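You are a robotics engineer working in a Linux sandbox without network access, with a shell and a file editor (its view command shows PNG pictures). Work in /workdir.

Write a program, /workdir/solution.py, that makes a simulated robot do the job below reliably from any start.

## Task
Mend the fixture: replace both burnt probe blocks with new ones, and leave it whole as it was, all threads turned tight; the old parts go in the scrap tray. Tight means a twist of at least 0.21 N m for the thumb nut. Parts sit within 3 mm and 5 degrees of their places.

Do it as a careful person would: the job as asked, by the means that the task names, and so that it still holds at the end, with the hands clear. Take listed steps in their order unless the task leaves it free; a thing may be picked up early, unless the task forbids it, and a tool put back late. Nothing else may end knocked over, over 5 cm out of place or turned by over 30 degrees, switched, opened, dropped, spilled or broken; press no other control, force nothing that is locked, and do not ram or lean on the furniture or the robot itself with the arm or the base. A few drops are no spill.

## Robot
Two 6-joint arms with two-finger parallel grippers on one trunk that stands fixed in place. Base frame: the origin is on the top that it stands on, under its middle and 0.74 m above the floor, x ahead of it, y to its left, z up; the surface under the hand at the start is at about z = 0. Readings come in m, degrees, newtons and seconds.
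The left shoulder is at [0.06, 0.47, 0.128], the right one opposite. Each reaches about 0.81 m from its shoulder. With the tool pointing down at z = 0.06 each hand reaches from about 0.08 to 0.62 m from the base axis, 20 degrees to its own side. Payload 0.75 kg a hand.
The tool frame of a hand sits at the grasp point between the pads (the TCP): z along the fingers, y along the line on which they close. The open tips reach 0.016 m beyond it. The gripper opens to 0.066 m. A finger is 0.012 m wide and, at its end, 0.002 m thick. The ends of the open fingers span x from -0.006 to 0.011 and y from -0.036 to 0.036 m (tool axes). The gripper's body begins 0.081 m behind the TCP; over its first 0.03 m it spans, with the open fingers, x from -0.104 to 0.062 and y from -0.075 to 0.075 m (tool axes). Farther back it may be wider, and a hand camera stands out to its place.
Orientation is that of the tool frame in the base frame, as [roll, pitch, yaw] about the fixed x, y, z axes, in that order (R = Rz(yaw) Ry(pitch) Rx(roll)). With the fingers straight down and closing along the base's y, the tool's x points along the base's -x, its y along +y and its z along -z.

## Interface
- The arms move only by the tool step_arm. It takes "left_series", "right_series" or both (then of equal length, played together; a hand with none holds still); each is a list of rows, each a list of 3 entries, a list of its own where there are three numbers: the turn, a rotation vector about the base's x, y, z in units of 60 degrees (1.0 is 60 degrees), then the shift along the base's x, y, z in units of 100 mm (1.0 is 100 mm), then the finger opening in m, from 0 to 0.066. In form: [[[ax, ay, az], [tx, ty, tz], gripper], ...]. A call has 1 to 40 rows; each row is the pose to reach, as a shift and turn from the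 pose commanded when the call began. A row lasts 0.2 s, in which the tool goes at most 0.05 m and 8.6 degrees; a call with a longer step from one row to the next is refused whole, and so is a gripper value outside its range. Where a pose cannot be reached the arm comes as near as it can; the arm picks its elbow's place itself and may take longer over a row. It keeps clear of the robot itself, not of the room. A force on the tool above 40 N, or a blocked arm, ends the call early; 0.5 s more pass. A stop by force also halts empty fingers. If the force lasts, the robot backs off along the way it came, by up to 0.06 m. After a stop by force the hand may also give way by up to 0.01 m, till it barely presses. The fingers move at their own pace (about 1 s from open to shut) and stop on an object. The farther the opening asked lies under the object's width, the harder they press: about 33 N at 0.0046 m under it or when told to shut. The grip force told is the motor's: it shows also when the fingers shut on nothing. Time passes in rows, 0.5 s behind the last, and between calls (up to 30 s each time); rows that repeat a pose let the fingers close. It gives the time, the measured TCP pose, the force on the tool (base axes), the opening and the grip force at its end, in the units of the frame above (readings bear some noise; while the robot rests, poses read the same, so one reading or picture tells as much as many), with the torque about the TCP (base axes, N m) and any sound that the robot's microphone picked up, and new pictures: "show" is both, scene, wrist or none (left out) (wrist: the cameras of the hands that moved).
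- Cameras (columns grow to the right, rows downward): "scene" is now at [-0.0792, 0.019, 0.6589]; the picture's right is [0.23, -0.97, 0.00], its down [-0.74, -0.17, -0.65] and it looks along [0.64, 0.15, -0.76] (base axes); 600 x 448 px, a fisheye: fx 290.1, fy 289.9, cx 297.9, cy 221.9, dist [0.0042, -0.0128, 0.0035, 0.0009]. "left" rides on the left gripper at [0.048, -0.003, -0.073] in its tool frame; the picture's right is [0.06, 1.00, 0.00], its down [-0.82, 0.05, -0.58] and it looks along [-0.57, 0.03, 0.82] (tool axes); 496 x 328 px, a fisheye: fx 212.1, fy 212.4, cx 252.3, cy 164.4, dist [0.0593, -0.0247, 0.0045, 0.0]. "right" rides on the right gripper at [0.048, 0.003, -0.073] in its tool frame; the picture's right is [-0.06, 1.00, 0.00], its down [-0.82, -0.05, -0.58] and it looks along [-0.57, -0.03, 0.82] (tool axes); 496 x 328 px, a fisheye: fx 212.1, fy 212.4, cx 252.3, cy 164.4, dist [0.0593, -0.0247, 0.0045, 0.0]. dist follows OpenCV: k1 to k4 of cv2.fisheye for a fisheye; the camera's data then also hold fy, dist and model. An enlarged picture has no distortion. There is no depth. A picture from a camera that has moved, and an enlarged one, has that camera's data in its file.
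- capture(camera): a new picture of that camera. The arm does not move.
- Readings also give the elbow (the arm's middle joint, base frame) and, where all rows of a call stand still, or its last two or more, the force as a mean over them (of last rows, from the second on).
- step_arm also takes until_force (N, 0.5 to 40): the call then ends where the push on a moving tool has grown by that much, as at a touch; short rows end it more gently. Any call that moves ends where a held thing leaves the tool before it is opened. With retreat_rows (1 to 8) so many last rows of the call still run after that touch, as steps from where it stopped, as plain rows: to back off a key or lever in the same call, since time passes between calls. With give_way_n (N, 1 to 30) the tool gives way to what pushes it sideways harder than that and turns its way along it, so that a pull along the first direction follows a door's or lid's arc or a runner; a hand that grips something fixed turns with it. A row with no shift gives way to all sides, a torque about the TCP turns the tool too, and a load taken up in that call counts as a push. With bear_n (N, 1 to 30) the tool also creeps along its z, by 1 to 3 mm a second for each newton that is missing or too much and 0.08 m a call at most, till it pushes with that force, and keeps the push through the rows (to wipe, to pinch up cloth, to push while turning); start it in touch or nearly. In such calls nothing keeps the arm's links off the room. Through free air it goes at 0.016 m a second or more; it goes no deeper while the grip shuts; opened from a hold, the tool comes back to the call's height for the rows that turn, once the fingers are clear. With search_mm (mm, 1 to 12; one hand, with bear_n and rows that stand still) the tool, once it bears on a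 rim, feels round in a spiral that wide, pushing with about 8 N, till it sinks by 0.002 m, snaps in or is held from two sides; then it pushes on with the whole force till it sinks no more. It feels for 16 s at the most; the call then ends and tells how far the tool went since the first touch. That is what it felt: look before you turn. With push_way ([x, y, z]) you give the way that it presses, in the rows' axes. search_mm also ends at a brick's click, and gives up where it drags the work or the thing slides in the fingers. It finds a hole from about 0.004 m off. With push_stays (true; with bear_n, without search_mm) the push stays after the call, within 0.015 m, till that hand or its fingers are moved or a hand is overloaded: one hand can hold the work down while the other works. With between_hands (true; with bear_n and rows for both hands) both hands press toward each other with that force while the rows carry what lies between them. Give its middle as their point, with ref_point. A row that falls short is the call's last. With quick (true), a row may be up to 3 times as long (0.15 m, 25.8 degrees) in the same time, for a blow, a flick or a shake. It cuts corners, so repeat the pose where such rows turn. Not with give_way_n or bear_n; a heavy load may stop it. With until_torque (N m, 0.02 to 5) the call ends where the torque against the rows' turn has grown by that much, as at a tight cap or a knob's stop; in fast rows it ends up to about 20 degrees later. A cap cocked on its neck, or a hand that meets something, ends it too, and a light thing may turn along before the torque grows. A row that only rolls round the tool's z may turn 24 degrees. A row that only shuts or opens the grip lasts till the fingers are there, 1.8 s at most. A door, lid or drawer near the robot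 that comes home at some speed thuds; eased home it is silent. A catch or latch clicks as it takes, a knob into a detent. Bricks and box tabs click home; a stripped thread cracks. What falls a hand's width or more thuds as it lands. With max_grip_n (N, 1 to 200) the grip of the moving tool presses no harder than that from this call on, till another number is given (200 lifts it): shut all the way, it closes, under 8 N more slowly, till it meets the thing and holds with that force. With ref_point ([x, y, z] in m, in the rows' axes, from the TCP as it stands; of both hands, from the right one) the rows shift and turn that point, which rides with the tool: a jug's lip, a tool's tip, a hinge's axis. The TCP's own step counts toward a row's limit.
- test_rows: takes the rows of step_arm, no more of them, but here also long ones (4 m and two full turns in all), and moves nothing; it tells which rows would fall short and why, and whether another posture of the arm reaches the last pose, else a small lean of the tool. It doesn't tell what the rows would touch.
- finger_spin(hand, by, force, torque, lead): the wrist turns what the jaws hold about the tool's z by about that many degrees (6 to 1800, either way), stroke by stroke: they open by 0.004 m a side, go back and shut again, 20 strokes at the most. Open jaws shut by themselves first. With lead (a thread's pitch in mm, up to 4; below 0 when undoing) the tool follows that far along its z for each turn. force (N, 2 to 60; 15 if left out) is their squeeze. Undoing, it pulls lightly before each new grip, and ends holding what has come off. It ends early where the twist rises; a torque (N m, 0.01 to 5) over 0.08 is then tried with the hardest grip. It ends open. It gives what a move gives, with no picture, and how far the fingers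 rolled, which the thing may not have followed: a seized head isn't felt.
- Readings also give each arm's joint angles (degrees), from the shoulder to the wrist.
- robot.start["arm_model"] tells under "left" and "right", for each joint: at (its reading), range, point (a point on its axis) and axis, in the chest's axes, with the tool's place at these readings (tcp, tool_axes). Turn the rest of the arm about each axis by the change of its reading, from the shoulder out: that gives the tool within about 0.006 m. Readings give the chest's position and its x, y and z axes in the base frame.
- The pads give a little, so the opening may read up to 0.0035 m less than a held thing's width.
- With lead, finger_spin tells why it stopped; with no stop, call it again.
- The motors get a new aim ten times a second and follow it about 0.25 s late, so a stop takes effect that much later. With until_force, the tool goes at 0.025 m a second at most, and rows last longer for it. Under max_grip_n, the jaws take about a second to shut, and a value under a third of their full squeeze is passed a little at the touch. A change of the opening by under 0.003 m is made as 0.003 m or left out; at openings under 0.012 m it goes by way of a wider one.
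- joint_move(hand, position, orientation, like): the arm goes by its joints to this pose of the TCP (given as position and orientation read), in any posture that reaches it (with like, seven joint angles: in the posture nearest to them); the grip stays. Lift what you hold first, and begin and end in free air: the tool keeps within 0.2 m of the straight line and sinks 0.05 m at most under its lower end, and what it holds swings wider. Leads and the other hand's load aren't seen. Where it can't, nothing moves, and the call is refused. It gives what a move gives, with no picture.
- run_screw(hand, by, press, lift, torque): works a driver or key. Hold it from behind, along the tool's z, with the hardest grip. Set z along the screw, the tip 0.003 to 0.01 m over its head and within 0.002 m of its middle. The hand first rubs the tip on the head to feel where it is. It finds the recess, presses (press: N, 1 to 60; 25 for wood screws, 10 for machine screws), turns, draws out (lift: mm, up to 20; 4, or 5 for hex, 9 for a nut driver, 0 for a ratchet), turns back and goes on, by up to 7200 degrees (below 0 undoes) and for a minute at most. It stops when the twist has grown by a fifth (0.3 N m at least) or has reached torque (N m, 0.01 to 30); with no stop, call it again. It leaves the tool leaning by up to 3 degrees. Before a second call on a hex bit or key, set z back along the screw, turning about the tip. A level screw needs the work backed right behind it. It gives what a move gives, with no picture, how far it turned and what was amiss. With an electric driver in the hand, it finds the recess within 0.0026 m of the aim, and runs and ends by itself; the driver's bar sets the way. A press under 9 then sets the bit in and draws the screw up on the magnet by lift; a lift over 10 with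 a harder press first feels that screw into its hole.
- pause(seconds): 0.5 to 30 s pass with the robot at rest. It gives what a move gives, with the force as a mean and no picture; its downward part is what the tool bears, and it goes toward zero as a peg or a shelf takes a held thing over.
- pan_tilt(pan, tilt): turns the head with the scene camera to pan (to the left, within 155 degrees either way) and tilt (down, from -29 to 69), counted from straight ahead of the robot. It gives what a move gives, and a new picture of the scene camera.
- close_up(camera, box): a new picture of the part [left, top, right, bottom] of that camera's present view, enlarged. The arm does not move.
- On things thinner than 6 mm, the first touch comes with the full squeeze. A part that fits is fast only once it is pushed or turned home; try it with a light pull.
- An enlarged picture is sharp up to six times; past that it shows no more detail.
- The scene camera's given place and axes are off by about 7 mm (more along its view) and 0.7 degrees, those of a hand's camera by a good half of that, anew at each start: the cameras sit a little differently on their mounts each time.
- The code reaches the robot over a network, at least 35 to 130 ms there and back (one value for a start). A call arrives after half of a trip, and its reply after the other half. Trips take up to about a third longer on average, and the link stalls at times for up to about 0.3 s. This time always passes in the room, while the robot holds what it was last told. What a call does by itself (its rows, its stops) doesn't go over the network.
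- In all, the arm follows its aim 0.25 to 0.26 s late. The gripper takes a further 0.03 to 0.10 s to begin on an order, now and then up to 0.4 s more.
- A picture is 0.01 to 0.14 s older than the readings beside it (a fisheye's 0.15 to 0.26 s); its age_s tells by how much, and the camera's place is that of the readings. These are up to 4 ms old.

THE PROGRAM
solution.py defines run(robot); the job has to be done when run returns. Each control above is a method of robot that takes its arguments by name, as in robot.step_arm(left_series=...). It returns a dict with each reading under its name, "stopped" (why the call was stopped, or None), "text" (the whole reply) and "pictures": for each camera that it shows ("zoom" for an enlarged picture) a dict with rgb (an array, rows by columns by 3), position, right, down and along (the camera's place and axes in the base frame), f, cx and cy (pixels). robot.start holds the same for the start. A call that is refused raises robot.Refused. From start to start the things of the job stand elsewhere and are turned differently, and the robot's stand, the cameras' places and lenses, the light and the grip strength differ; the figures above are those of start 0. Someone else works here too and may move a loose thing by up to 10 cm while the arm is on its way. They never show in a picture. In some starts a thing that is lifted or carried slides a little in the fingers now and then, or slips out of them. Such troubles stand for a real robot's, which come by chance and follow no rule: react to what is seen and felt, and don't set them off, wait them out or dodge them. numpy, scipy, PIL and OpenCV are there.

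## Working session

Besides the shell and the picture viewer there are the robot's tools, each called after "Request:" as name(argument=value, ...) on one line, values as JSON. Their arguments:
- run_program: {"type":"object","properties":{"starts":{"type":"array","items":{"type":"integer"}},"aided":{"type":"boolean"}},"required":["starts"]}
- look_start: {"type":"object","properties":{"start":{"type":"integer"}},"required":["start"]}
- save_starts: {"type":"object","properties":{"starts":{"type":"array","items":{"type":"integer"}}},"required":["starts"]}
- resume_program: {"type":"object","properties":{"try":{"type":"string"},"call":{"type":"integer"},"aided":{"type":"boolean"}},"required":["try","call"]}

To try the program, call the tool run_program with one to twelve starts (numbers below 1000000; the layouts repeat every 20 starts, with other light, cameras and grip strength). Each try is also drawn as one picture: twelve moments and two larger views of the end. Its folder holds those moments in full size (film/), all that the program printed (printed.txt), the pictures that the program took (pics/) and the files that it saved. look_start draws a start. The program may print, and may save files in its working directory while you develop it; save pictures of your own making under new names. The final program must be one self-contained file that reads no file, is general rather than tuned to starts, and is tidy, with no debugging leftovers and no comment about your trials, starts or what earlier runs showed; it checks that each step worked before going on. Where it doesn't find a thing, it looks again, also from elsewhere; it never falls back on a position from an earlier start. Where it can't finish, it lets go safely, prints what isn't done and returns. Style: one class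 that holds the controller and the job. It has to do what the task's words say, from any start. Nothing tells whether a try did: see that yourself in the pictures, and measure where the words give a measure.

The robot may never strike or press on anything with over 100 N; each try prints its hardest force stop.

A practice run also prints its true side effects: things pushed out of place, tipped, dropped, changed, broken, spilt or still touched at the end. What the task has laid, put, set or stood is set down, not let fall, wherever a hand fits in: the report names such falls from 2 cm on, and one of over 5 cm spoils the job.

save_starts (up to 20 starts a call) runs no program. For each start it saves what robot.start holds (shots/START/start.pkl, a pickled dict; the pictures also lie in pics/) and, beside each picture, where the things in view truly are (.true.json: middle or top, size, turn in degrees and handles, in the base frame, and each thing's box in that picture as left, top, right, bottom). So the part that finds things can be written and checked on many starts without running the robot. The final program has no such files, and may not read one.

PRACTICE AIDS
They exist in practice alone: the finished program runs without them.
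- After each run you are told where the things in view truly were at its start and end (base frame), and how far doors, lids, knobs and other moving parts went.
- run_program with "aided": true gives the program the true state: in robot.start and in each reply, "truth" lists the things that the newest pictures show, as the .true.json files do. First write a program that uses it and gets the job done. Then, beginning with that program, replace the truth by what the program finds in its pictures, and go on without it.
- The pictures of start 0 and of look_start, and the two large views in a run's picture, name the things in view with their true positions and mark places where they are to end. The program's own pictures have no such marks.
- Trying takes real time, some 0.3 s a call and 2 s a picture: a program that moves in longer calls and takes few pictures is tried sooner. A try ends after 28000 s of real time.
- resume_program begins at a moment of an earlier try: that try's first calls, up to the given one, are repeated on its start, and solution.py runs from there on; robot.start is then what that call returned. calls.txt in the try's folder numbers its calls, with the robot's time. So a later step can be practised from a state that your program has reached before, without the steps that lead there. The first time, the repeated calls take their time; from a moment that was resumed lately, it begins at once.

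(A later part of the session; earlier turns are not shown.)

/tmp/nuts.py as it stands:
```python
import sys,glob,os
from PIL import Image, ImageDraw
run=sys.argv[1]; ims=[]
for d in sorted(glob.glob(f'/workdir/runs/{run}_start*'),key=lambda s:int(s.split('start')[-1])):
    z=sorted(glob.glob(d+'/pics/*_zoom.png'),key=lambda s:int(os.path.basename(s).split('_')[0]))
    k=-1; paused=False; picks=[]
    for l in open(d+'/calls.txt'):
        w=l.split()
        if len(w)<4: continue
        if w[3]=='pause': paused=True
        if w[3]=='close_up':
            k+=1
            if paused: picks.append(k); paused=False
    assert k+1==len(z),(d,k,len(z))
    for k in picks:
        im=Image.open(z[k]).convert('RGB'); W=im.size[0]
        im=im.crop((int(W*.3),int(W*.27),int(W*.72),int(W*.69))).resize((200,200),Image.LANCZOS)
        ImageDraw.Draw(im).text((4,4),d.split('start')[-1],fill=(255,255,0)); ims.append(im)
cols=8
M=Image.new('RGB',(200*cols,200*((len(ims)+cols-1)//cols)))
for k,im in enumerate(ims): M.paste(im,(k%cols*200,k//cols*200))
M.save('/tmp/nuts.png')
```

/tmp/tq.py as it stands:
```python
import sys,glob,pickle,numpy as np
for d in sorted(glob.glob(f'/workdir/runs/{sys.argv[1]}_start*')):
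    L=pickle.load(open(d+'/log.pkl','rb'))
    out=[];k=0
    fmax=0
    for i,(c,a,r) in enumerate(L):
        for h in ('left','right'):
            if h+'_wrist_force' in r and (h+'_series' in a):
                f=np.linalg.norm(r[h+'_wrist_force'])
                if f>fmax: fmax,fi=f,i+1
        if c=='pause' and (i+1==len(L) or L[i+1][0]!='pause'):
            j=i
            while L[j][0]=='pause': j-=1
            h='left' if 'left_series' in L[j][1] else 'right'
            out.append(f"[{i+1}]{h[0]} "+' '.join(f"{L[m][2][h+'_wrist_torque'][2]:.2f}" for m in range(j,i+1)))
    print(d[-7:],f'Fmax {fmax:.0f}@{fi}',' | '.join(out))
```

Request:
run_program(starts=[99,100,101,102,103,104,105,106,107,108,109,110])

```text
start 99: the program ran to its end; ended at 1572 s after 636 calls; force stops 0; side effects: none; picture: runs/056_start99/film.png
truly, at the start (base frame, m): probe block middle [0.252, -0.356, 0.023], turned -68.0 degrees; probe block middle [0.275, -0.1, 0.049], turned -90.0 degrees; probe block middle [0.274, -0.412, 0.023], turned -68.0 degrees; guide plate middle [0.275, -0.1, 0.053], turned -90.0 degrees; nest plate middle [0.275, -0.1, 0.063], turned -90.0 degrees; thumb nut middle [0.275, -0.03, 0.075], turned -90.0 degrees; thumb nut middle [0.275, -0.17, 0.075], turned -90.0 degrees; burnt probe block middle [0.275, -0.066, 0.049], turned -90.0 degrees; burnt probe block middle [0.275, -0.134, 0.049], turned -90.0 degrees; scrap tray inside top [0.355, 0.17, 0.004], turned -90.0 degrees; block tray middle [0.263, -0.384, 0.008], turned -68.0 degrees; leaflet middle [0.529, -0.163, 0.133], turned -88.0 degrees; scrap tray middle [0.355, 0.17, 0.013], turned -90.0 degrees
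truly, at the end (base frame, m): probe block middle [0.275, -0.066, 0.049], turned -90.0 degrees; probe block middle [0.275, -0.1, 0.049], turned -90.0 degrees; probe block middle [0.275, -0.134, 0.049], turned -90.0 degrees; guide plate middle [0.275, -0.101, 0.053], turned -90.0 degrees; nest plate middle [0.275, -0.1, 0.063], turned -90.0 degrees; thumb nut middle [0.275, -0.03, 0.075], turned 143.0 degrees; thumb nut middle [0.275, -0.17, 0.075], turned -147.0 degrees; burnt probe block middle [0.352, 0.142, 0.023], turned -90.0 degrees; burnt probe block middle [0.351, 0.202, 0.023], turned -90.0 degrees; scrap tray inside top [0.355, 0.17, 0.004], turned -90.0 degrees; block tray middle [0.263, -0.384, 0.008], turned -68.0 degrees; scrap tray middle [0.355, 0.17, 0.013], turned -90.0 degrees; leaflet middle [0.529, -0.163, 0.133], turned -88.0 degrees
The fixture is mended.

start 100: the program ran to its end; ended at 1553 s after 653 calls; force stops 0; side effects: none; picture: runs/056_start100/film.png
truly, at the start (base frame, m): probe block middle [0.242, -0.368, 0.023], turned -62.0 degrees; probe block middle [0.175, -0.1, 0.049], turned -90.0 degrees; probe block middle [0.271, -0.42, 0.023], turned -62.0 degrees; guide plate middle [0.175, -0.1, 0.053], turned -90.0 degrees; nest plate middle [0.175, -0.1, 0.063], turned -90.0 degrees; thumb nut middle [0.175, -0.03, 0.075], turned -90.0 degrees; thumb nut middle [0.175, -0.17, 0.075], turned -90.0 degrees; burnt probe block middle [0.175, -0.066, 0.049], turned -90.0 degrees; burnt probe block middle [0.175, -0.134, 0.049], turned -90.0 degrees; scrap tray inside top [0.255, 0.17, 0.004], turned -90.0 degrees; block tray middle [0.257, -0.394, 0.008], turned -62.0 degrees; leaflet middle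 [0.496, -0.055, 0.133], turned -90.0 degrees; scrap tray middle [0.255, 0.17, 0.013], turned -90.0 degrees
truly, at the end (base frame, m): probe block middle [0.175, -0.066, 0.049], turned -90.0 degrees; probe block middle [0.175, -0.1, 0.049], turned -90.0 degrees; probe block middle [0.175, -0.134, 0.049], turned -90.0 degrees; guide plate middle [0.175, -0.1, 0.053], turned -90.0 degrees; nest plate middle [0.175, -0.1, 0.063], turned -90.0 degrees; thumb nut middle [0.175, -0.03, 0.075], turned -157.0 degrees; thumb nut middle [0.175, -0.17, 0.075], turned -155.0 degrees; burnt probe block middle [0.257, 0.143, 0.023], turned -90.0 degrees; burnt probe block middle [0.255, 0.203, 0.023], turned -90.0 degrees; scrap tray inside top [0.255, 0.17, 0.004], turned -90.0 degrees; block tray middle [0.257, -0.394, 0.008], turned -62.0 degrees; scrap tray middle [0.255, 0.17, 0.013], turned -90.0 degrees
Trouble: the guide plate left the fingers.
Trouble: the fixture can't be made out.
Trouble: the fixture can't be made out.
The fixture is mended.

start 101: the program ran to its end; ended at 1523 s after 650 calls; force stops 0; side effects: none; picture: runs/056_start101/film.png
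truly, at the start (base frame, m): probe block middle [0.339, -0.281, 0.023], turned -108.0 degrees; probe block middle [0.275, -0.05, 0.049], turned -90.0 degrees; probe block middle [0.32, -0.338, 0.023], turned -108.0 degrees; guide plate middle [0.275, -0.05, 0.053], turned -90.0 degrees; nest plate middle [0.275, -0.05, 0.063], turned -90.0 degrees; thumb nut middle [0.275, 0.02, 0.075], turned -90.0 degrees; thumb nut middle [0.275, -0.12, 0.075], turned -90.0 degrees; burnt probe block middle [0.275, -0.016, 0.049], turned -90.0 degrees; burnt probe block middle [0.275, -0.084, 0.049], turned -90.0 degrees; scrap tray inside top [0.355, 0.22, 0.004], turned -90.0 degrees; block tray middle [0.329, -0.309, 0.008], turned -108.0 degrees; scrap tray middle [0.355, 0.22, 0.013], turned -90.0 degrees; leaflet middle [0.606, -0.04, 0.133], turned -90.0 degrees
truly, at the end (base frame, m): probe block middle [0.275, -0.016, 0.049], turned -90.0 degrees; probe block middle [0.275, -0.05, 0.049], turned -90.0 degrees; probe block middle [0.275, -0.084, 0.049], turned -90.0 degrees; guide plate middle [0.275, -0.051, 0.053], turned -90.0 degrees; nest plate middle [0.275, -0.051, 0.063], turned -90.0 degrees; thumb nut middle [0.275, 0.02, 0.075], turned -176.0 degrees; thumb nut middle [0.275, -0.12, 0.075], turned 66.0 degrees; burnt probe block middle [0.354, 0.199, 0.023], turned -89.0 degrees; burnt probe block middle [0.356, 0.255, 0.023], turned -89.0 degrees; scrap tray inside top [0.355, 0.22, 0.004], turned -90.0 degrees; block tray middle [0.329, -0.309, 0.008], turned -108.0 degrees; scrap tray middle [0.355, 0.22, 0.013], turned -90.0 degrees
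Trouble: the nut left the fingers.
Trouble: stopped in row 7 (right hand): the held thing left the tool; the commanded pose is now the measured o
The fixture is mended.

start 102: the program ran to its end; ended at 1597 s after 631 calls; force stops 0; side effects: none; picture: runs/056_start102/film.png
truly, at the start (base frame, m): probe block middle [0.302, -0.314, 0.023], turned -97.0 degrees; probe block middle [0.325, -0.1, 0.049], turned -90.0 degrees; probe block middle [0.294, -0.374, 0.023], turned -97.0 degrees; guide plate middle [0.325, -0.1, 0.053], turned -90.0 degrees; nest plate middle [0.325, -0.1, 0.063], turned -90.0 degrees; thumb nut middle [0.325, -0.03, 0.075], turned -90.0 degrees; thumb nut middle [0.325, -0.17, 0.075], turned -90.0 degrees; burnt probe block middle [0.325, -0.066, 0.049], turned -90.0 degrees; burnt probe block middle [0.325, -0.134, 0.049], turned -90.0 degrees; scrap tray inside top [0.405, 0.17, 0.004], turned -90.0 degrees; block tray middle [0.298, -0.344, 0.008], turned -97.0 degrees; leaflet middle [0.592, -0.185, 0.133], turned -89.0 degrees
truly, at the end (base frame, m): probe block middle [0.325, -0.066, 0.049], turned -90.0 degrees; probe block middle [0.325, -0.1, 0.049], turned -90.0 degrees; probe block middle [0.325, -0.134, 0.049], turned -90.0 degrees; guide plate middle [0.325, -0.1, 0.053], turned -90.0 degrees; nest plate middle [0.325, -0.1, 0.063], turned -90.0 degrees; thumb nut middle [0.325, -0.03, 0.075], turned -158.0 degrees; thumb nut middle [0.325, -0.17, 0.075], turned -175.0 degrees; burnt probe block middle [0.403, 0.142, 0.023], turned -90.0 degrees; burnt probe block middle [0.404, 0.202, 0.023], turned -89.0 degrees; scrap tray inside top [0.405, 0.17, 0.004], turned -90.0 degrees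; block tray middle [0.298, -0.344, 0.008], turned -97.0 degrees; scrap tray middle [0.405, 0.17, 0.013], turned -90.0 degrees; leaflet middle [0.592, -0.185, 0.133], turned -89.0 degrees
The fixture is mended.

start 103: the program ran to its end; ended at 1402 s after 595 calls; force stops 0; side effects: none; picture: runs/056_start103/film.png
truly, at the start (base frame, m): probe block middle [0.219, -0.234, 0.023], turned -122.0 degrees; probe block middle [0.225, 0.0, 0.049], turned -90.0 degrees; probe block middle [0.187, -0.284, 0.023], turned -122.0 degrees; guide plate middle [0.225, 0.0, 0.053], turned -90.0 degrees; nest plate middle [0.225, 0.0, 0.063], turned -90.0 degrees; thumb nut middle [0.225, 0.07, 0.075], turned -90.0 degrees; thumb nut middle [0.225, -0.07, 0.075], turned -90.0 degrees; burnt probe block middle [0.225, 0.034, 0.049], turned -90.0 degrees; burnt probe block middle [0.225, -0.034, 0.049], turned -90.0 degrees; scrap tray inside top [0.305, 0.27, 0.004], turned -90.0 degrees; block tray middle [0.203, -0.259, 0.008], turned -122.0 degrees; leaflet middle [0.515, -0.091, 0.133], turned -100.0 degrees; scrap tray middle [0.305, 0.27, 0.013], turned -90.0 degrees
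truly, at the end (base frame, m): probe block middle [0.225, 0.034, 0.049], turned -90.0 degrees; probe block middle [0.225, 0.0, 0.049], turned -90.0 degrees; probe block middle [0.225, -0.034, 0.049], turned -90.0 degrees; guide plate middle [0.225, -0.001, 0.053], turned -90.0 degrees; nest plate middle [0.225, -0.001, 0.063], turned -90.0 degrees; thumb nut middle [0.225, 0.07, 0.075], turned -118.0 degrees; thumb nut middle [0.225, -0.07, 0.075], turned -133.0 degrees; burnt probe block middle [0.305, 0.243, 0.023], turned -90.0 degrees; burnt probe block middle [0.304, 0.304, 0.023], turned -90.0 degrees; scrap tray inside top [0.305, 0.27, 0.004], turned -90.0 degrees; scrap tray middle [0.305, 0.27, 0.013], turned -90.0 degrees; block tray middle [0.203, -0.259, 0.008], turned -122.0 degrees
The fixture is mended.

start 104: the program ran to its end; ended at 1427 s after 564 calls; force stops 0; side effects: none; picture: runs/056_start104/film.png
truly, at the start (base frame, m): probe block middle [0.386, -0.21, 0.023], turned -93.0 degrees; probe block middle [0.325, 0.0, 0.049], turned -90.0 degrees; probe block middle [0.383, -0.27, 0.023], turned -93.0 degrees; guide plate middle [0.325, 0.0, 0.053], turned -90.0 degrees; nest plate middle [0.325, 0.0, 0.063], turned -90.0 degrees; thumb nut middle [0.325, 0.07, 0.075], turned -90.0 degrees; thumb nut middle [0.325, -0.07, 0.075], turned -90.0 degrees; burnt probe block middle [0.325, 0.034, 0.049], turned -90.0 degrees; burnt probe block middle [0.325, -0.034, 0.049], turned -90.0 degrees; scrap tray inside top [0.405, 0.27, 0.004], turned -90.0 degrees; block tray middle [0.385, -0.24, 0.008], turned -93.0 degrees; scrap tray middle [0.405, 0.27, 0.013], turned -90.0 degrees; leaflet middle [0.61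, -0.015, 0.133], turned -81.0 degrees
truly, at the end (base frame, m): probe block middle [0.325, 0.034, 0.049], turned -90.0 degrees; probe block middle [0.325, 0.0, 0.049], turned -90.0 degrees; probe block middle [0.325, -0.034, 0.049], turned -90.0 degrees; guide plate middle [0.325, 0.0, 0.053], turned -90.0 degrees; nest plate middle [0.325, 0.0, 0.063], turned -90.0 degrees; thumb nut middle [0.325, 0.07, 0.075], turned -179.0 degrees; thumb nut middle [0.325, -0.07, 0.075], turned 144.0 degrees; burnt probe block middle [0.406, 0.242, 0.023], turned -90.0 degrees; burnt probe block middle [0.405, 0.303, 0.023], turned -90.0 degrees; scrap tray inside top [0.405, 0.27, 0.004], turned -90.0 degrees; scrap tray middle [0.405, 0.27, 0.013], turned -90.0 degrees; block tray middle [0.385, -0.24, 0.008], turned -93.0 degrees
The fixture is mended.

start 105: the program ran to its end; ended at 1455 s after 609 calls; force stops 0; side effects: none; picture: runs/056_start105/film.png
truly, at the start (base frame, m): probe block middle [0.229, -0.281, 0.023], turned -76.0 degrees; probe block middle [0.175, -0.05, 0.049], turned -90.0 degrees; probe block middle [0.243, -0.339, 0.023], turned -76.0 degrees; guide plate middle [0.175, -0.05, 0.053], turned -90.0 degrees; nest plate middle [0.175, -0.05, 0.063], turned -90.0 degrees; thumb nut middle [0.175, 0.02, 0.075], turned -90.0 degrees; thumb nut middle [0.175, -0.12, 0.075], turned -90.0 degrees; burnt probe block middle [0.175, -0.016, 0.049], turned -90.0 degrees; burnt probe block middle [0.175, -0.084, 0.049], turned -90.0 degrees; scrap tray inside top [0.255, 0.22, 0.004], turned -90.0 degrees; block tray middle [0.236, -0.31, 0.008], turned -76.0 degrees; leaflet middle [0.496, -0.129, 0.133], turned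 -89.0 degrees; scrap tray middle [0.255, 0.22, 0.013], turned -90.0 degrees
truly, at the end (base frame, m): probe block middle [0.175, -0.016, 0.049], turned -90.0 degrees; probe block middle [0.175, -0.05, 0.049], turned -90.0 degrees; probe block middle [0.175, -0.084, 0.049], turned -90.0 degrees; guide plate middle [0.176, -0.05, 0.053], turned -90.0 degrees; nest plate middle [0.176, -0.05, 0.063], turned -90.0 degrees; thumb nut middle [0.175, 0.02, 0.075], turned -144.0 degrees; thumb nut middle [0.175, -0.12, 0.075], turned 171.0 degrees; burnt probe block middle [0.256, 0.196, 0.023], turned -89.0 degrees; burnt probe block middle [0.254, 0.252, 0.023], turned -89.0 degrees; scrap tray inside top [0.255, 0.22, 0.004], turned -90.0 degrees; block tray middle [0.236, -0.31, 0.008], turned -76.0 degrees; scrap tray middle [0.255, 0.22, 0.013], turned -90.0 degrees; leaflet middle [0.496, -0.129, 0.133], turned -89.0 degrees
The fixture is mended.

start 106: the program ran to its end; ended at 1412 s after 590 calls; force stops 0; side effects: none; picture: runs/056_start106/film.png
truly, at the start (base frame, m): probe block middle [0.31, -0.333, 0.023], turned -64.0 degrees; probe block middle [0.225, -0.1, 0.049], turned -90.0 degrees; probe block middle [0.336, -0.387, 0.023], turned -64.0 degrees; guide plate middle [0.225, -0.1, 0.053], turned -90.0 degrees; nest plate middle [0.225, -0.1, 0.063], turned -90.0 degrees; thumb nut middle [0.225, -0.03, 0.075], turned -90.0 degrees; thumb nut middle [0.225, -0.17, 0.075], turned -90.0 degrees; burnt probe block middle [0.225, -0.066, 0.049], turned -90.0 degrees; burnt probe block middle [0.225, -0.134, 0.049], turned -90.0 degrees; scrap tray inside top [0.305, 0.17, 0.004], turned -90.0 degrees;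 block tray middle [0.323, -0.36, 0.008], turned -64.0 degrees; scrap tray middle [0.305, 0.17, 0.013], turned -90.0 degrees
truly, at the end (base frame, m): probe block middle [0.225, -0.066, 0.049], turned -90.0 degrees; probe block middle [0.225, -0.1, 0.049], turned -90.0 degrees; probe block middle [0.225, -0.134, 0.049], turned -90.0 degrees; guide plate middle [0.225, -0.099, 0.053], turned -90.0 degrees; nest plate middle [0.224, -0.101, 0.063], turned -90.0 degrees; thumb nut middle [0.225, -0.03, 0.075], turned -158.0 degrees; thumb nut middle [0.225, -0.17, 0.075], turned -147.0 degrees; burnt probe block middle [0.308, 0.141, 0.023], turned -89.0 degrees; burnt probe block middle [0.307, 0.202, 0.023], turned -90.0 degrees; scrap tray inside top [0.305, 0.17, 0.004], turned -90.0 degrees; block tray middle [0.323, -0.36, 0.008], turned -64.0 degrees; scrap tray middle [0.305, 0.17, 0.013], turned -90.0 degrees
The fixture is mended.

start 107: the program ran to its end; ended at 1353 s after 567 calls; force stops 0; side effects: none; picture: runs/056_start107/film.png
truly, at the start (base frame, m): probe block middle [0.273, -0.329, 0.023], turned -107.0 degrees; probe block middle [0.175, -0.05, 0.049], turned -90.0 degrees; probe block middle [0.255, -0.386, 0.023], turned -107.0 degrees; guide plate middle [0.175, -0.05, 0.053], turned -90.0 degrees; nest plate middle [0.175, -0.05, 0.063], turned -90.0 degrees; thumb nut middle [0.175, 0.02, 0.075], turned -90.0 degrees; thumb nut middle [0.175, -0.12, 0.075], turned -90.0 degrees; burnt probe block middle [0.175, -0.016, 0.049], turned -90.0 degrees; burnt probe block middle [0.175, -0.084, 0.049], turned -90.0 degrees; scrap tray inside top [0.255, 0.22, 0.004], turned -90.0 degrees; block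 tray middle [0.264, -0.357, 0.008], turned -107.0 degrees; leaflet middle [0.504, -0.102, 0.133], turned -87.0 degrees; scrap tray middle [0.255, 0.22, 0.013], turned -90.0 degrees
truly, at the end (base frame, m): probe block middle [0.175, -0.084, 0.049], turned -90.0 degrees; probe block middle [0.175, -0.05, 0.049], turned -90.0 degrees; probe block middle [0.175, -0.016, 0.049], turned -90.0 degrees; guide plate middle [0.174, -0.051, 0.053], turned -90.0 degrees; nest plate middle [0.174, -0.051, 0.063], turned -90.0 degrees; thumb nut middle [0.175, 0.02, 0.075], turned -173.0 degrees; thumb nut middle [0.175, -0.12, 0.075], turned -146.0 degrees; burnt probe block middle [0.255, 0.193, 0.023], turned -90.0 degrees; burnt probe block middle [0.255, 0.252, 0.023], turned -90.0 degrees; scrap tray inside top [0.255, 0.22, 0.004], turned -90.0 degrees; block tray middle [0.264, -0.357, 0.008], turned -107.0 degrees; scrap tray middle [0.255, 0.22, 0.013], turned -90.0 degrees
The fixture is mended.

start 108: the program ran to its end; ended at 1516 s after 649 calls; force stops 0; side effects: none; picture: runs/056_start108/film.png
truly, at the start (base frame, m): probe block middle [0.184, -0.281, 0.023], turned -126.0 degrees; probe block middle [0.225, -0.05, 0.049], turned -90.0 degrees; probe block middle [0.149, -0.33, 0.023], turned -126.0 degrees; guide plate middle [0.225, -0.05, 0.053], turned -90.0 degrees; nest plate middle [0.225, -0.05, 0.063], turned -90.0 degrees; thumb nut middle [0.225, 0.02, 0.075], turned -90.0 degrees; thumb nut middle [0.225, -0.12, 0.075], turned -90.0 degrees; burnt probe block middle [0.225, -0.016, 0.049], turned -90.0 degrees; burnt probe block middle [0.225, -0.084, 0.049], turned -90.0 degrees; scrap tray inside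 top [0.305, 0.22, 0.004], turned -90.0 degrees; leaflet middle [0.504, -0.163, 0.133], turned -98.0 degrees; scrap tray middle [0.305, 0.22, 0.013], turned -90.0 degrees; block tray middle [0.167, -0.305, 0.008], turned -126.0 degrees
truly, at the end (base frame, m): probe block middle [0.225, -0.016, 0.049], turned -90.0 degrees; probe block middle [0.225, -0.05, 0.049], turned -90.0 degrees; probe block middle [0.225, -0.084, 0.049], turned -90.0 degrees; guide plate middle [0.225, -0.05, 0.053], turned -90.0 degrees; nest plate middle [0.225, -0.05, 0.063], turned -90.0 degrees; thumb nut middle [0.225, 0.02, 0.075], turned 140.0 degrees; thumb nut middle [0.225, -0.12, 0.075], turned -147.0 degrees; burnt probe block middle [0.304, 0.195, 0.023], turned -89.0 degrees; burnt probe block middle [0.304, 0.257, 0.023], turned -89.0 degrees; scrap tray inside top [0.305, 0.22, 0.004], turned -90.0 degrees; block tray middle [0.167, -0.305, 0.008], turned -126.0 degrees; scrap tray middle [0.305, 0.22, 0.013], turned -90.0 degrees; leaflet middle [0.504, -0.163, 0.133], turned -98.0 degrees
Trouble: the nest plate left the fingers.
The fixture is mended.

start 109: the program ran to its end; ended at 1481 s after 618 calls; force stops 0; side effects: none; picture: runs/056_start109/film.png
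truly, at the start (base frame, m): probe block middle [0.078, -0.185, 0.023], turned -91.0 degrees; probe block middle [0.125, 0.05, 0.049], turned -90.0 degrees; probe block middle [0.077, -0.245, 0.023], turned -91.0 degrees; guide plate middle [0.125, 0.05, 0.053], turned -90.0 degrees; nest plate middle [0.125, 0.05, 0.063], turned -90.0 degrees; thumb nut middle [0.125, 0.12, 0.075], turned -90.0 degrees; thumb nut middle [0.125, -0.02, 0.075], turned -90.0 degrees; burnt probe block middle [0.125, 0.084, 0.049], turned -90.0 degrees; burnt probe block middle [0.125, 0.016, 0.049], turned -90.0 degrees; scrap tray inside top [0.205, 0.32, 0.004], turned -90.0 degrees; leaflet middle [0.431, 0.138, 0.133], turned -80.0 degrees; scrap tray middle [0.205, 0.32, 0.013], turned -90.0 degrees; block tray middle [0.078, -0.215, 0.008], turned -91.0 degrees
truly, at the end (base frame, m): probe block middle [0.125, 0.084, 0.049], turned -91.0 degrees; probe block middle [0.125, 0.05, 0.049], turned -90.0 degrees; probe block middle [0.125, 0.016, 0.049], turned -90.0 degrees; guide plate middle [0.125, 0.051, 0.053], turned -90.0 degrees; nest plate middle [0.125, 0.051, 0.063], turned -90.0 degrees; thumb nut middle [0.125, 0.12, 0.075], turned 167.0 degrees; thumb nut middle [0.125, -0.02, 0.075], turned -174.0 degrees; burnt probe block middle [0.206, 0.293, 0.023], turned -89.0 degrees; burnt probe block middle [0.206, 0.355, 0.023], turned -89.0 degrees; scrap tray inside top [0.205, 0.32, 0.004], turned -90.0 degrees; scrap tray middle [0.205, 0.32, 0.013], turned -90.0 degrees; leaflet middle [0.431, 0.138, 0.133], turned -80.0 degrees; block tray middle [0.078, -0.215, 0.008], turned -91.0 degrees
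The fixture is mended.

start 110: the program ran to its end; ended at 1431 s after 602 calls; force stops 0; side effects: none; picture: runs/056_start110/film.png
truly, at the start (base frame, m): probe block middle [0.169, -0.248, 0.023], turned -103.0 degrees; probe block middle [0.125, 0.05, 0.049], turned -90.0 degrees; probe block middle [0.155, -0.306, 0.023], turned -103.0 degrees; guide plate middle [0.125, 0.05, 0.053], turned -90.0 degrees; nest plate middle [0.125, 0.05, 0.063], turned -90.0 degrees; thumb nut middle [0.125, 0.12, 0.075], turned -90.0 degrees; thumb nut middle [0.125, -0.02, 0.075], turned -90.0 degrees; burnt probe block middle [0.125, 0.084, 0.049], turned -90.0 degrees; burnt probe block middle [0.125, 0.016, 0.049], turned -90.0 degrees; scrap tray inside top [0.205, 0.32, 0.004], turned -90.0 degrees; leaflet middle [0.427, -0.005, 0.133], turned -80.0 degrees; block tray middle [0.162, -0.277, 0.008], turned -103.0 degrees; scrap tray middle [0.205, 0.32, 0.013], turned -90.0 degrees
truly, at the end (base frame, m): probe block middle [0.125, 0.084, 0.049], turned -90.0 degrees; probe block middle [0.125, 0.05, 0.049], turned -90.0 degrees; probe block middle [0.125, 0.016, 0.049], turned -90.0 degrees; guide plate middle [0.125, 0.051, 0.053], turned -90.0 degrees; nest plate middle [0.125, 0.051, 0.063], turned -90.0 degrees; thumb nut middle [0.125, 0.12, 0.075], turned 172.0 degrees; thumb nut middle [0.125, -0.02, 0.075], turned 172.0 degrees; burnt probe block middle [0.205, 0.289, 0.023], turned -90.0 degrees; burnt probe block middle [0.203, 0.349, 0.023], turned -90.0 degrees; scrap tray inside top [0.205, 0.32, 0.004], turned -90.0 degrees; scrap tray middle [0.205, 0.32, 0.013], turned -90.0 degrees; block tray middle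 [0.162, -0.277, 0.008], turned -103.0 degrees
The fixture is mended.
```

```bash
cd /workdir; python3 /tmp/tq.py 056; python3 /tmp/nuts.py 056; grep -B12 -A3 "can't be made out" runs/056_start100/log.txt | cut -c1-150
```

```text
tart100 Fmax 17@528 [547]r 0.41 0.35 0.33 0.33 | [551]r 0.48 0.45 0.38 0.31 | [638]r 0.40 0.38 0.31 0.33 | [642]r 0.51 0.46 0.41 0.39
tart101 Fmax 17@519 [539]r 0.43 0.39 0.33 0.33 | [543]r 0.55 0.54 0.44 0.41 | [631]l 0.37 0.33 0.27 | [635]l 0.43 0.36 0.33 0.30 | [639]l 0.46 0.39 0.37 0.36
tart102 Fmax 17@592 [527]r 0.40 0.41 0.35 0.31 | [531]r 0.51 0.44 0.37 0.33 | [616]r 0.35 0.35 0.34 0.28 | [620]r 0.45 0.41 0.41 0.34
tart103 Fmax 18@461 [481]r 0.38 0.34 0.33 0.31 | [483]r 0.38 0.30 | [495]r 0.48 0.41 0.39 0.37 | [580]l 0.39 0.36 0.29 0.28 | [584]l 0.46 0.44 0.39 0.41
tart104 Fmax 18@534 [471]r 0.38 0.33 0.26 | [475]r 0.47 0.38 0.38 0.32 | [553]l 0.44 0.41 0.36 0.33
tart105 Fmax 19@461 [481]r 0.41 0.36 0.33 0.29 | [485]r 0.53 0.45 0.41 0.43 | [577]l 0.40 0.31 0.28 | [581]l 0.39 0.35 0.31 0.26 | [585]l 0.38 0.38 0.30 0.25 | [594]l 0.35 0.33 | [598]l 0.48 0.43 0.40 0.37
tart106 Fmax 18@470 [488]r 0.49 0.46 0.37 0.34 | [575]r 0.40 0.32 0.32 0.30 | [579]r 0.50 0.41 0.36 0.34
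tart107 Fmax 16@440 [456]r 0.37 0.35 0.29 | [460]r 0.50 0.45 0.36 0.36 | [548]l 0.41 0.34 0.31 0.29 | [552]l 0.42 0.40 0.34 0.31 | [556]l 0.53 0.43 0.41 0.40
tart108 Fmax 18@514 [529]r 0.37 0.26 | [533]r 0.38 0.35 0.32 0.32 | [537]r 0.51 0.47 0.42 0.35 | [630]l 0.38 0.33 0.28 | [634]l 0.43 0.37 0.34 0.29 | [638]l 0.47 0.48 0.42 0.39
tart109 Fmax 18@571 [503]r 0.48 0.42 0.38 0.33 | [589]l 0.36 0.32 | [593]l 0.40 0.35 0.30 0.30 | [595]l 0.36 0.31 | [606]l 0.46 0.43 0.36 0.33
tart110 Fmax 18@554 [487]r 0.41 0.37 0.28 0.28 | [491]r 0.53 0.38 0.39 0.37 | [578]l 0.37 0.29 | [582]l 0.43 0.34 0.33 0.29 | [586]l 0.41 0.34 0.35 0.33 | [590]l 0.52 0.45 0.47 0.40
start99 Fmax 15@106 [513]r 0.40 0.38 0.32 0.33 | [517]r 0.41 0.35 0.35 0.32 | [521]r 0.54 0.46 0.45 0.40 | [617]r 0.38 0.31 0.29 | [621]r 0.42 0.37 0.34 0.28 | [625]r 0.51 0.48 0.44 0.41
   [171] fit#38 sight_fixture share 0.65 d [-0.73 -2.38 -0.09 -0.01 -0.08 -0.03]
   [171] fit#39 sight_fixture share 0.65 d [-0.72 -2.4  -0.09 -0.02 -0.13 -0.03]
   [171] fit#40 sight_fixture share 0.65 d [-0.   -0.02  0.01 -0.01 -0.01 -0.  ]
   [171] fit#41 sight_seated share 0.82 d [ 0.15  0.03 -3.53 -3.99 -0.13  0.41]
   [171] sight_seated guide plate True raised 10.5
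== [171] t=413.9 look_for ['guide plate'] -> 
   [177] fit#42 sight_fixture share 0.69 d [ 0.41  1.28 -0.28  0.17  0.07  0.08]
   [177] fit#43 sight_fixture share 0.68 d [ 0.41  1.47 -0.32  0.19  0.11  0.09]
   [177] fit#44 sight_fixture share 1.00 d [ 0.01  0.35 -0.05 -0.02 -0.   -0.  ]
   [179] t=433.3 settle right n=2 ok=True miss [ 0.43 -0.5   0.29 -0.02  0.01 -0.22]
   [180] fit#45 sight_fixture share 0.56 d [ 0.13 -0.21  0.44  0.04 -0.02 -0.01]
   [180] fit#46 sight_fixture share 0.56 d [ 0.13 -0.21  0.45  0.04 -0.02 -0.01]
Trouble: the fixture can't be made out.
== [186] t=441.7 free_hands [] -> 
   [188] fit#47 sight_fixture share 0.80 d [-0.47 -0.8   0.51 -0.48  0.18 -0.04]
   [188] fit#48 sight_fixture share 1.00 d [-0.   -0.12  0.    0.09 -0.02 -0.06]
   [188] fit#49 sight_seated share 0.85 d [ 0.06 -0.17 -2.87 -3.72 -0.12  0.31]
   [188] sight_seated guide plate True raised 10.1
== [188] t=443.2 look_for ['guide plate'] -> 
   [193] fit#50 sight_fixture share 0.68 d [ 0.26  0.32 -0.31  0.34 -0.05  0.06]
   [193] fit#51 sight_fixture share 0.68 d [ 0.27  0.36 -0.29  0.49 -0.14  0.09]
   [193] fit#52 sight_fixture share 1.00 d [ 0.02  0.4  -0.07  0.   -0.02  0.  ]
   [194] t=456.7 settle right n=1 ok=True miss [ 0.19  0.22  0.27  0.02 -0.07 -0.19]
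   [195] fit#53 sight_fixture share 0.57 d [ 0.12  0.2   0.46 -0.09 -0.13 -0.  ]
   [195] fit#54 sight_fixture share 0.56 d [ 0.09 -0.59  0.6   0.09 -0.09  0.02]
Trouble: the fixture can't be made out.
== [201] t=465.1 free_hands [] -> 
   [203] fit#55 sight_fixture share 0.78 d [ 0.06 -0.75  0.01 -0.32 -0.1  -0.13]
   [203] fit#56 sight_fixture share 0.97 d [ 0.03 -0.05 -0.05  0.05  0.01 -0.03]
```

View /tmp/nuts.png

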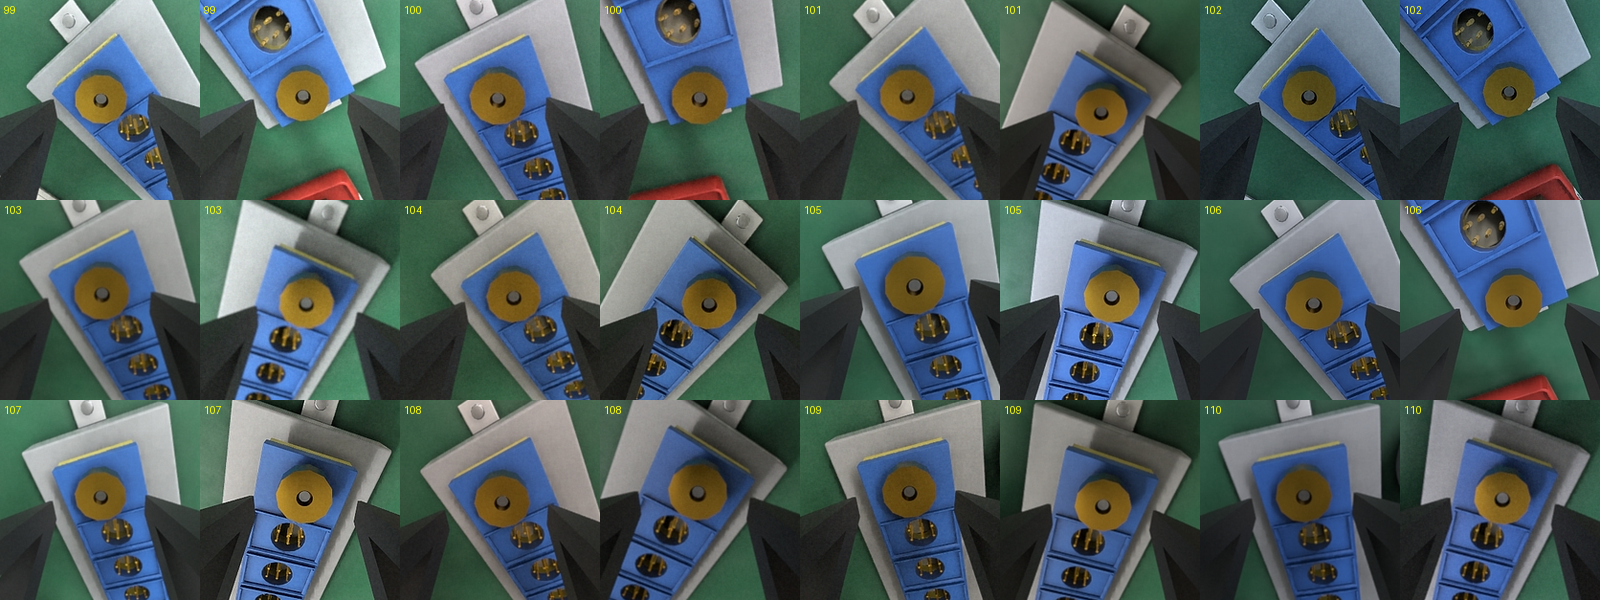

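```bash
cd /workdir; ls; wc -l dev/a_geom.py dev/b_robot.py dev/c_job.py; grep -n "def sight_fixture" -A70 dev/c_job.py
```

```text
clean_039.py
dev
dev_old1
dev_old2
dev_old3
dev_old4
dev_old5
dev_old6
dev_old7
dev_old8
pics
runs
shots
solution.py
start0
tmp.py
tmp2.py
  580 dev/a_geom.py
  407 dev/b_robot.py
  768 dev/c_job.py
 1755 total
```

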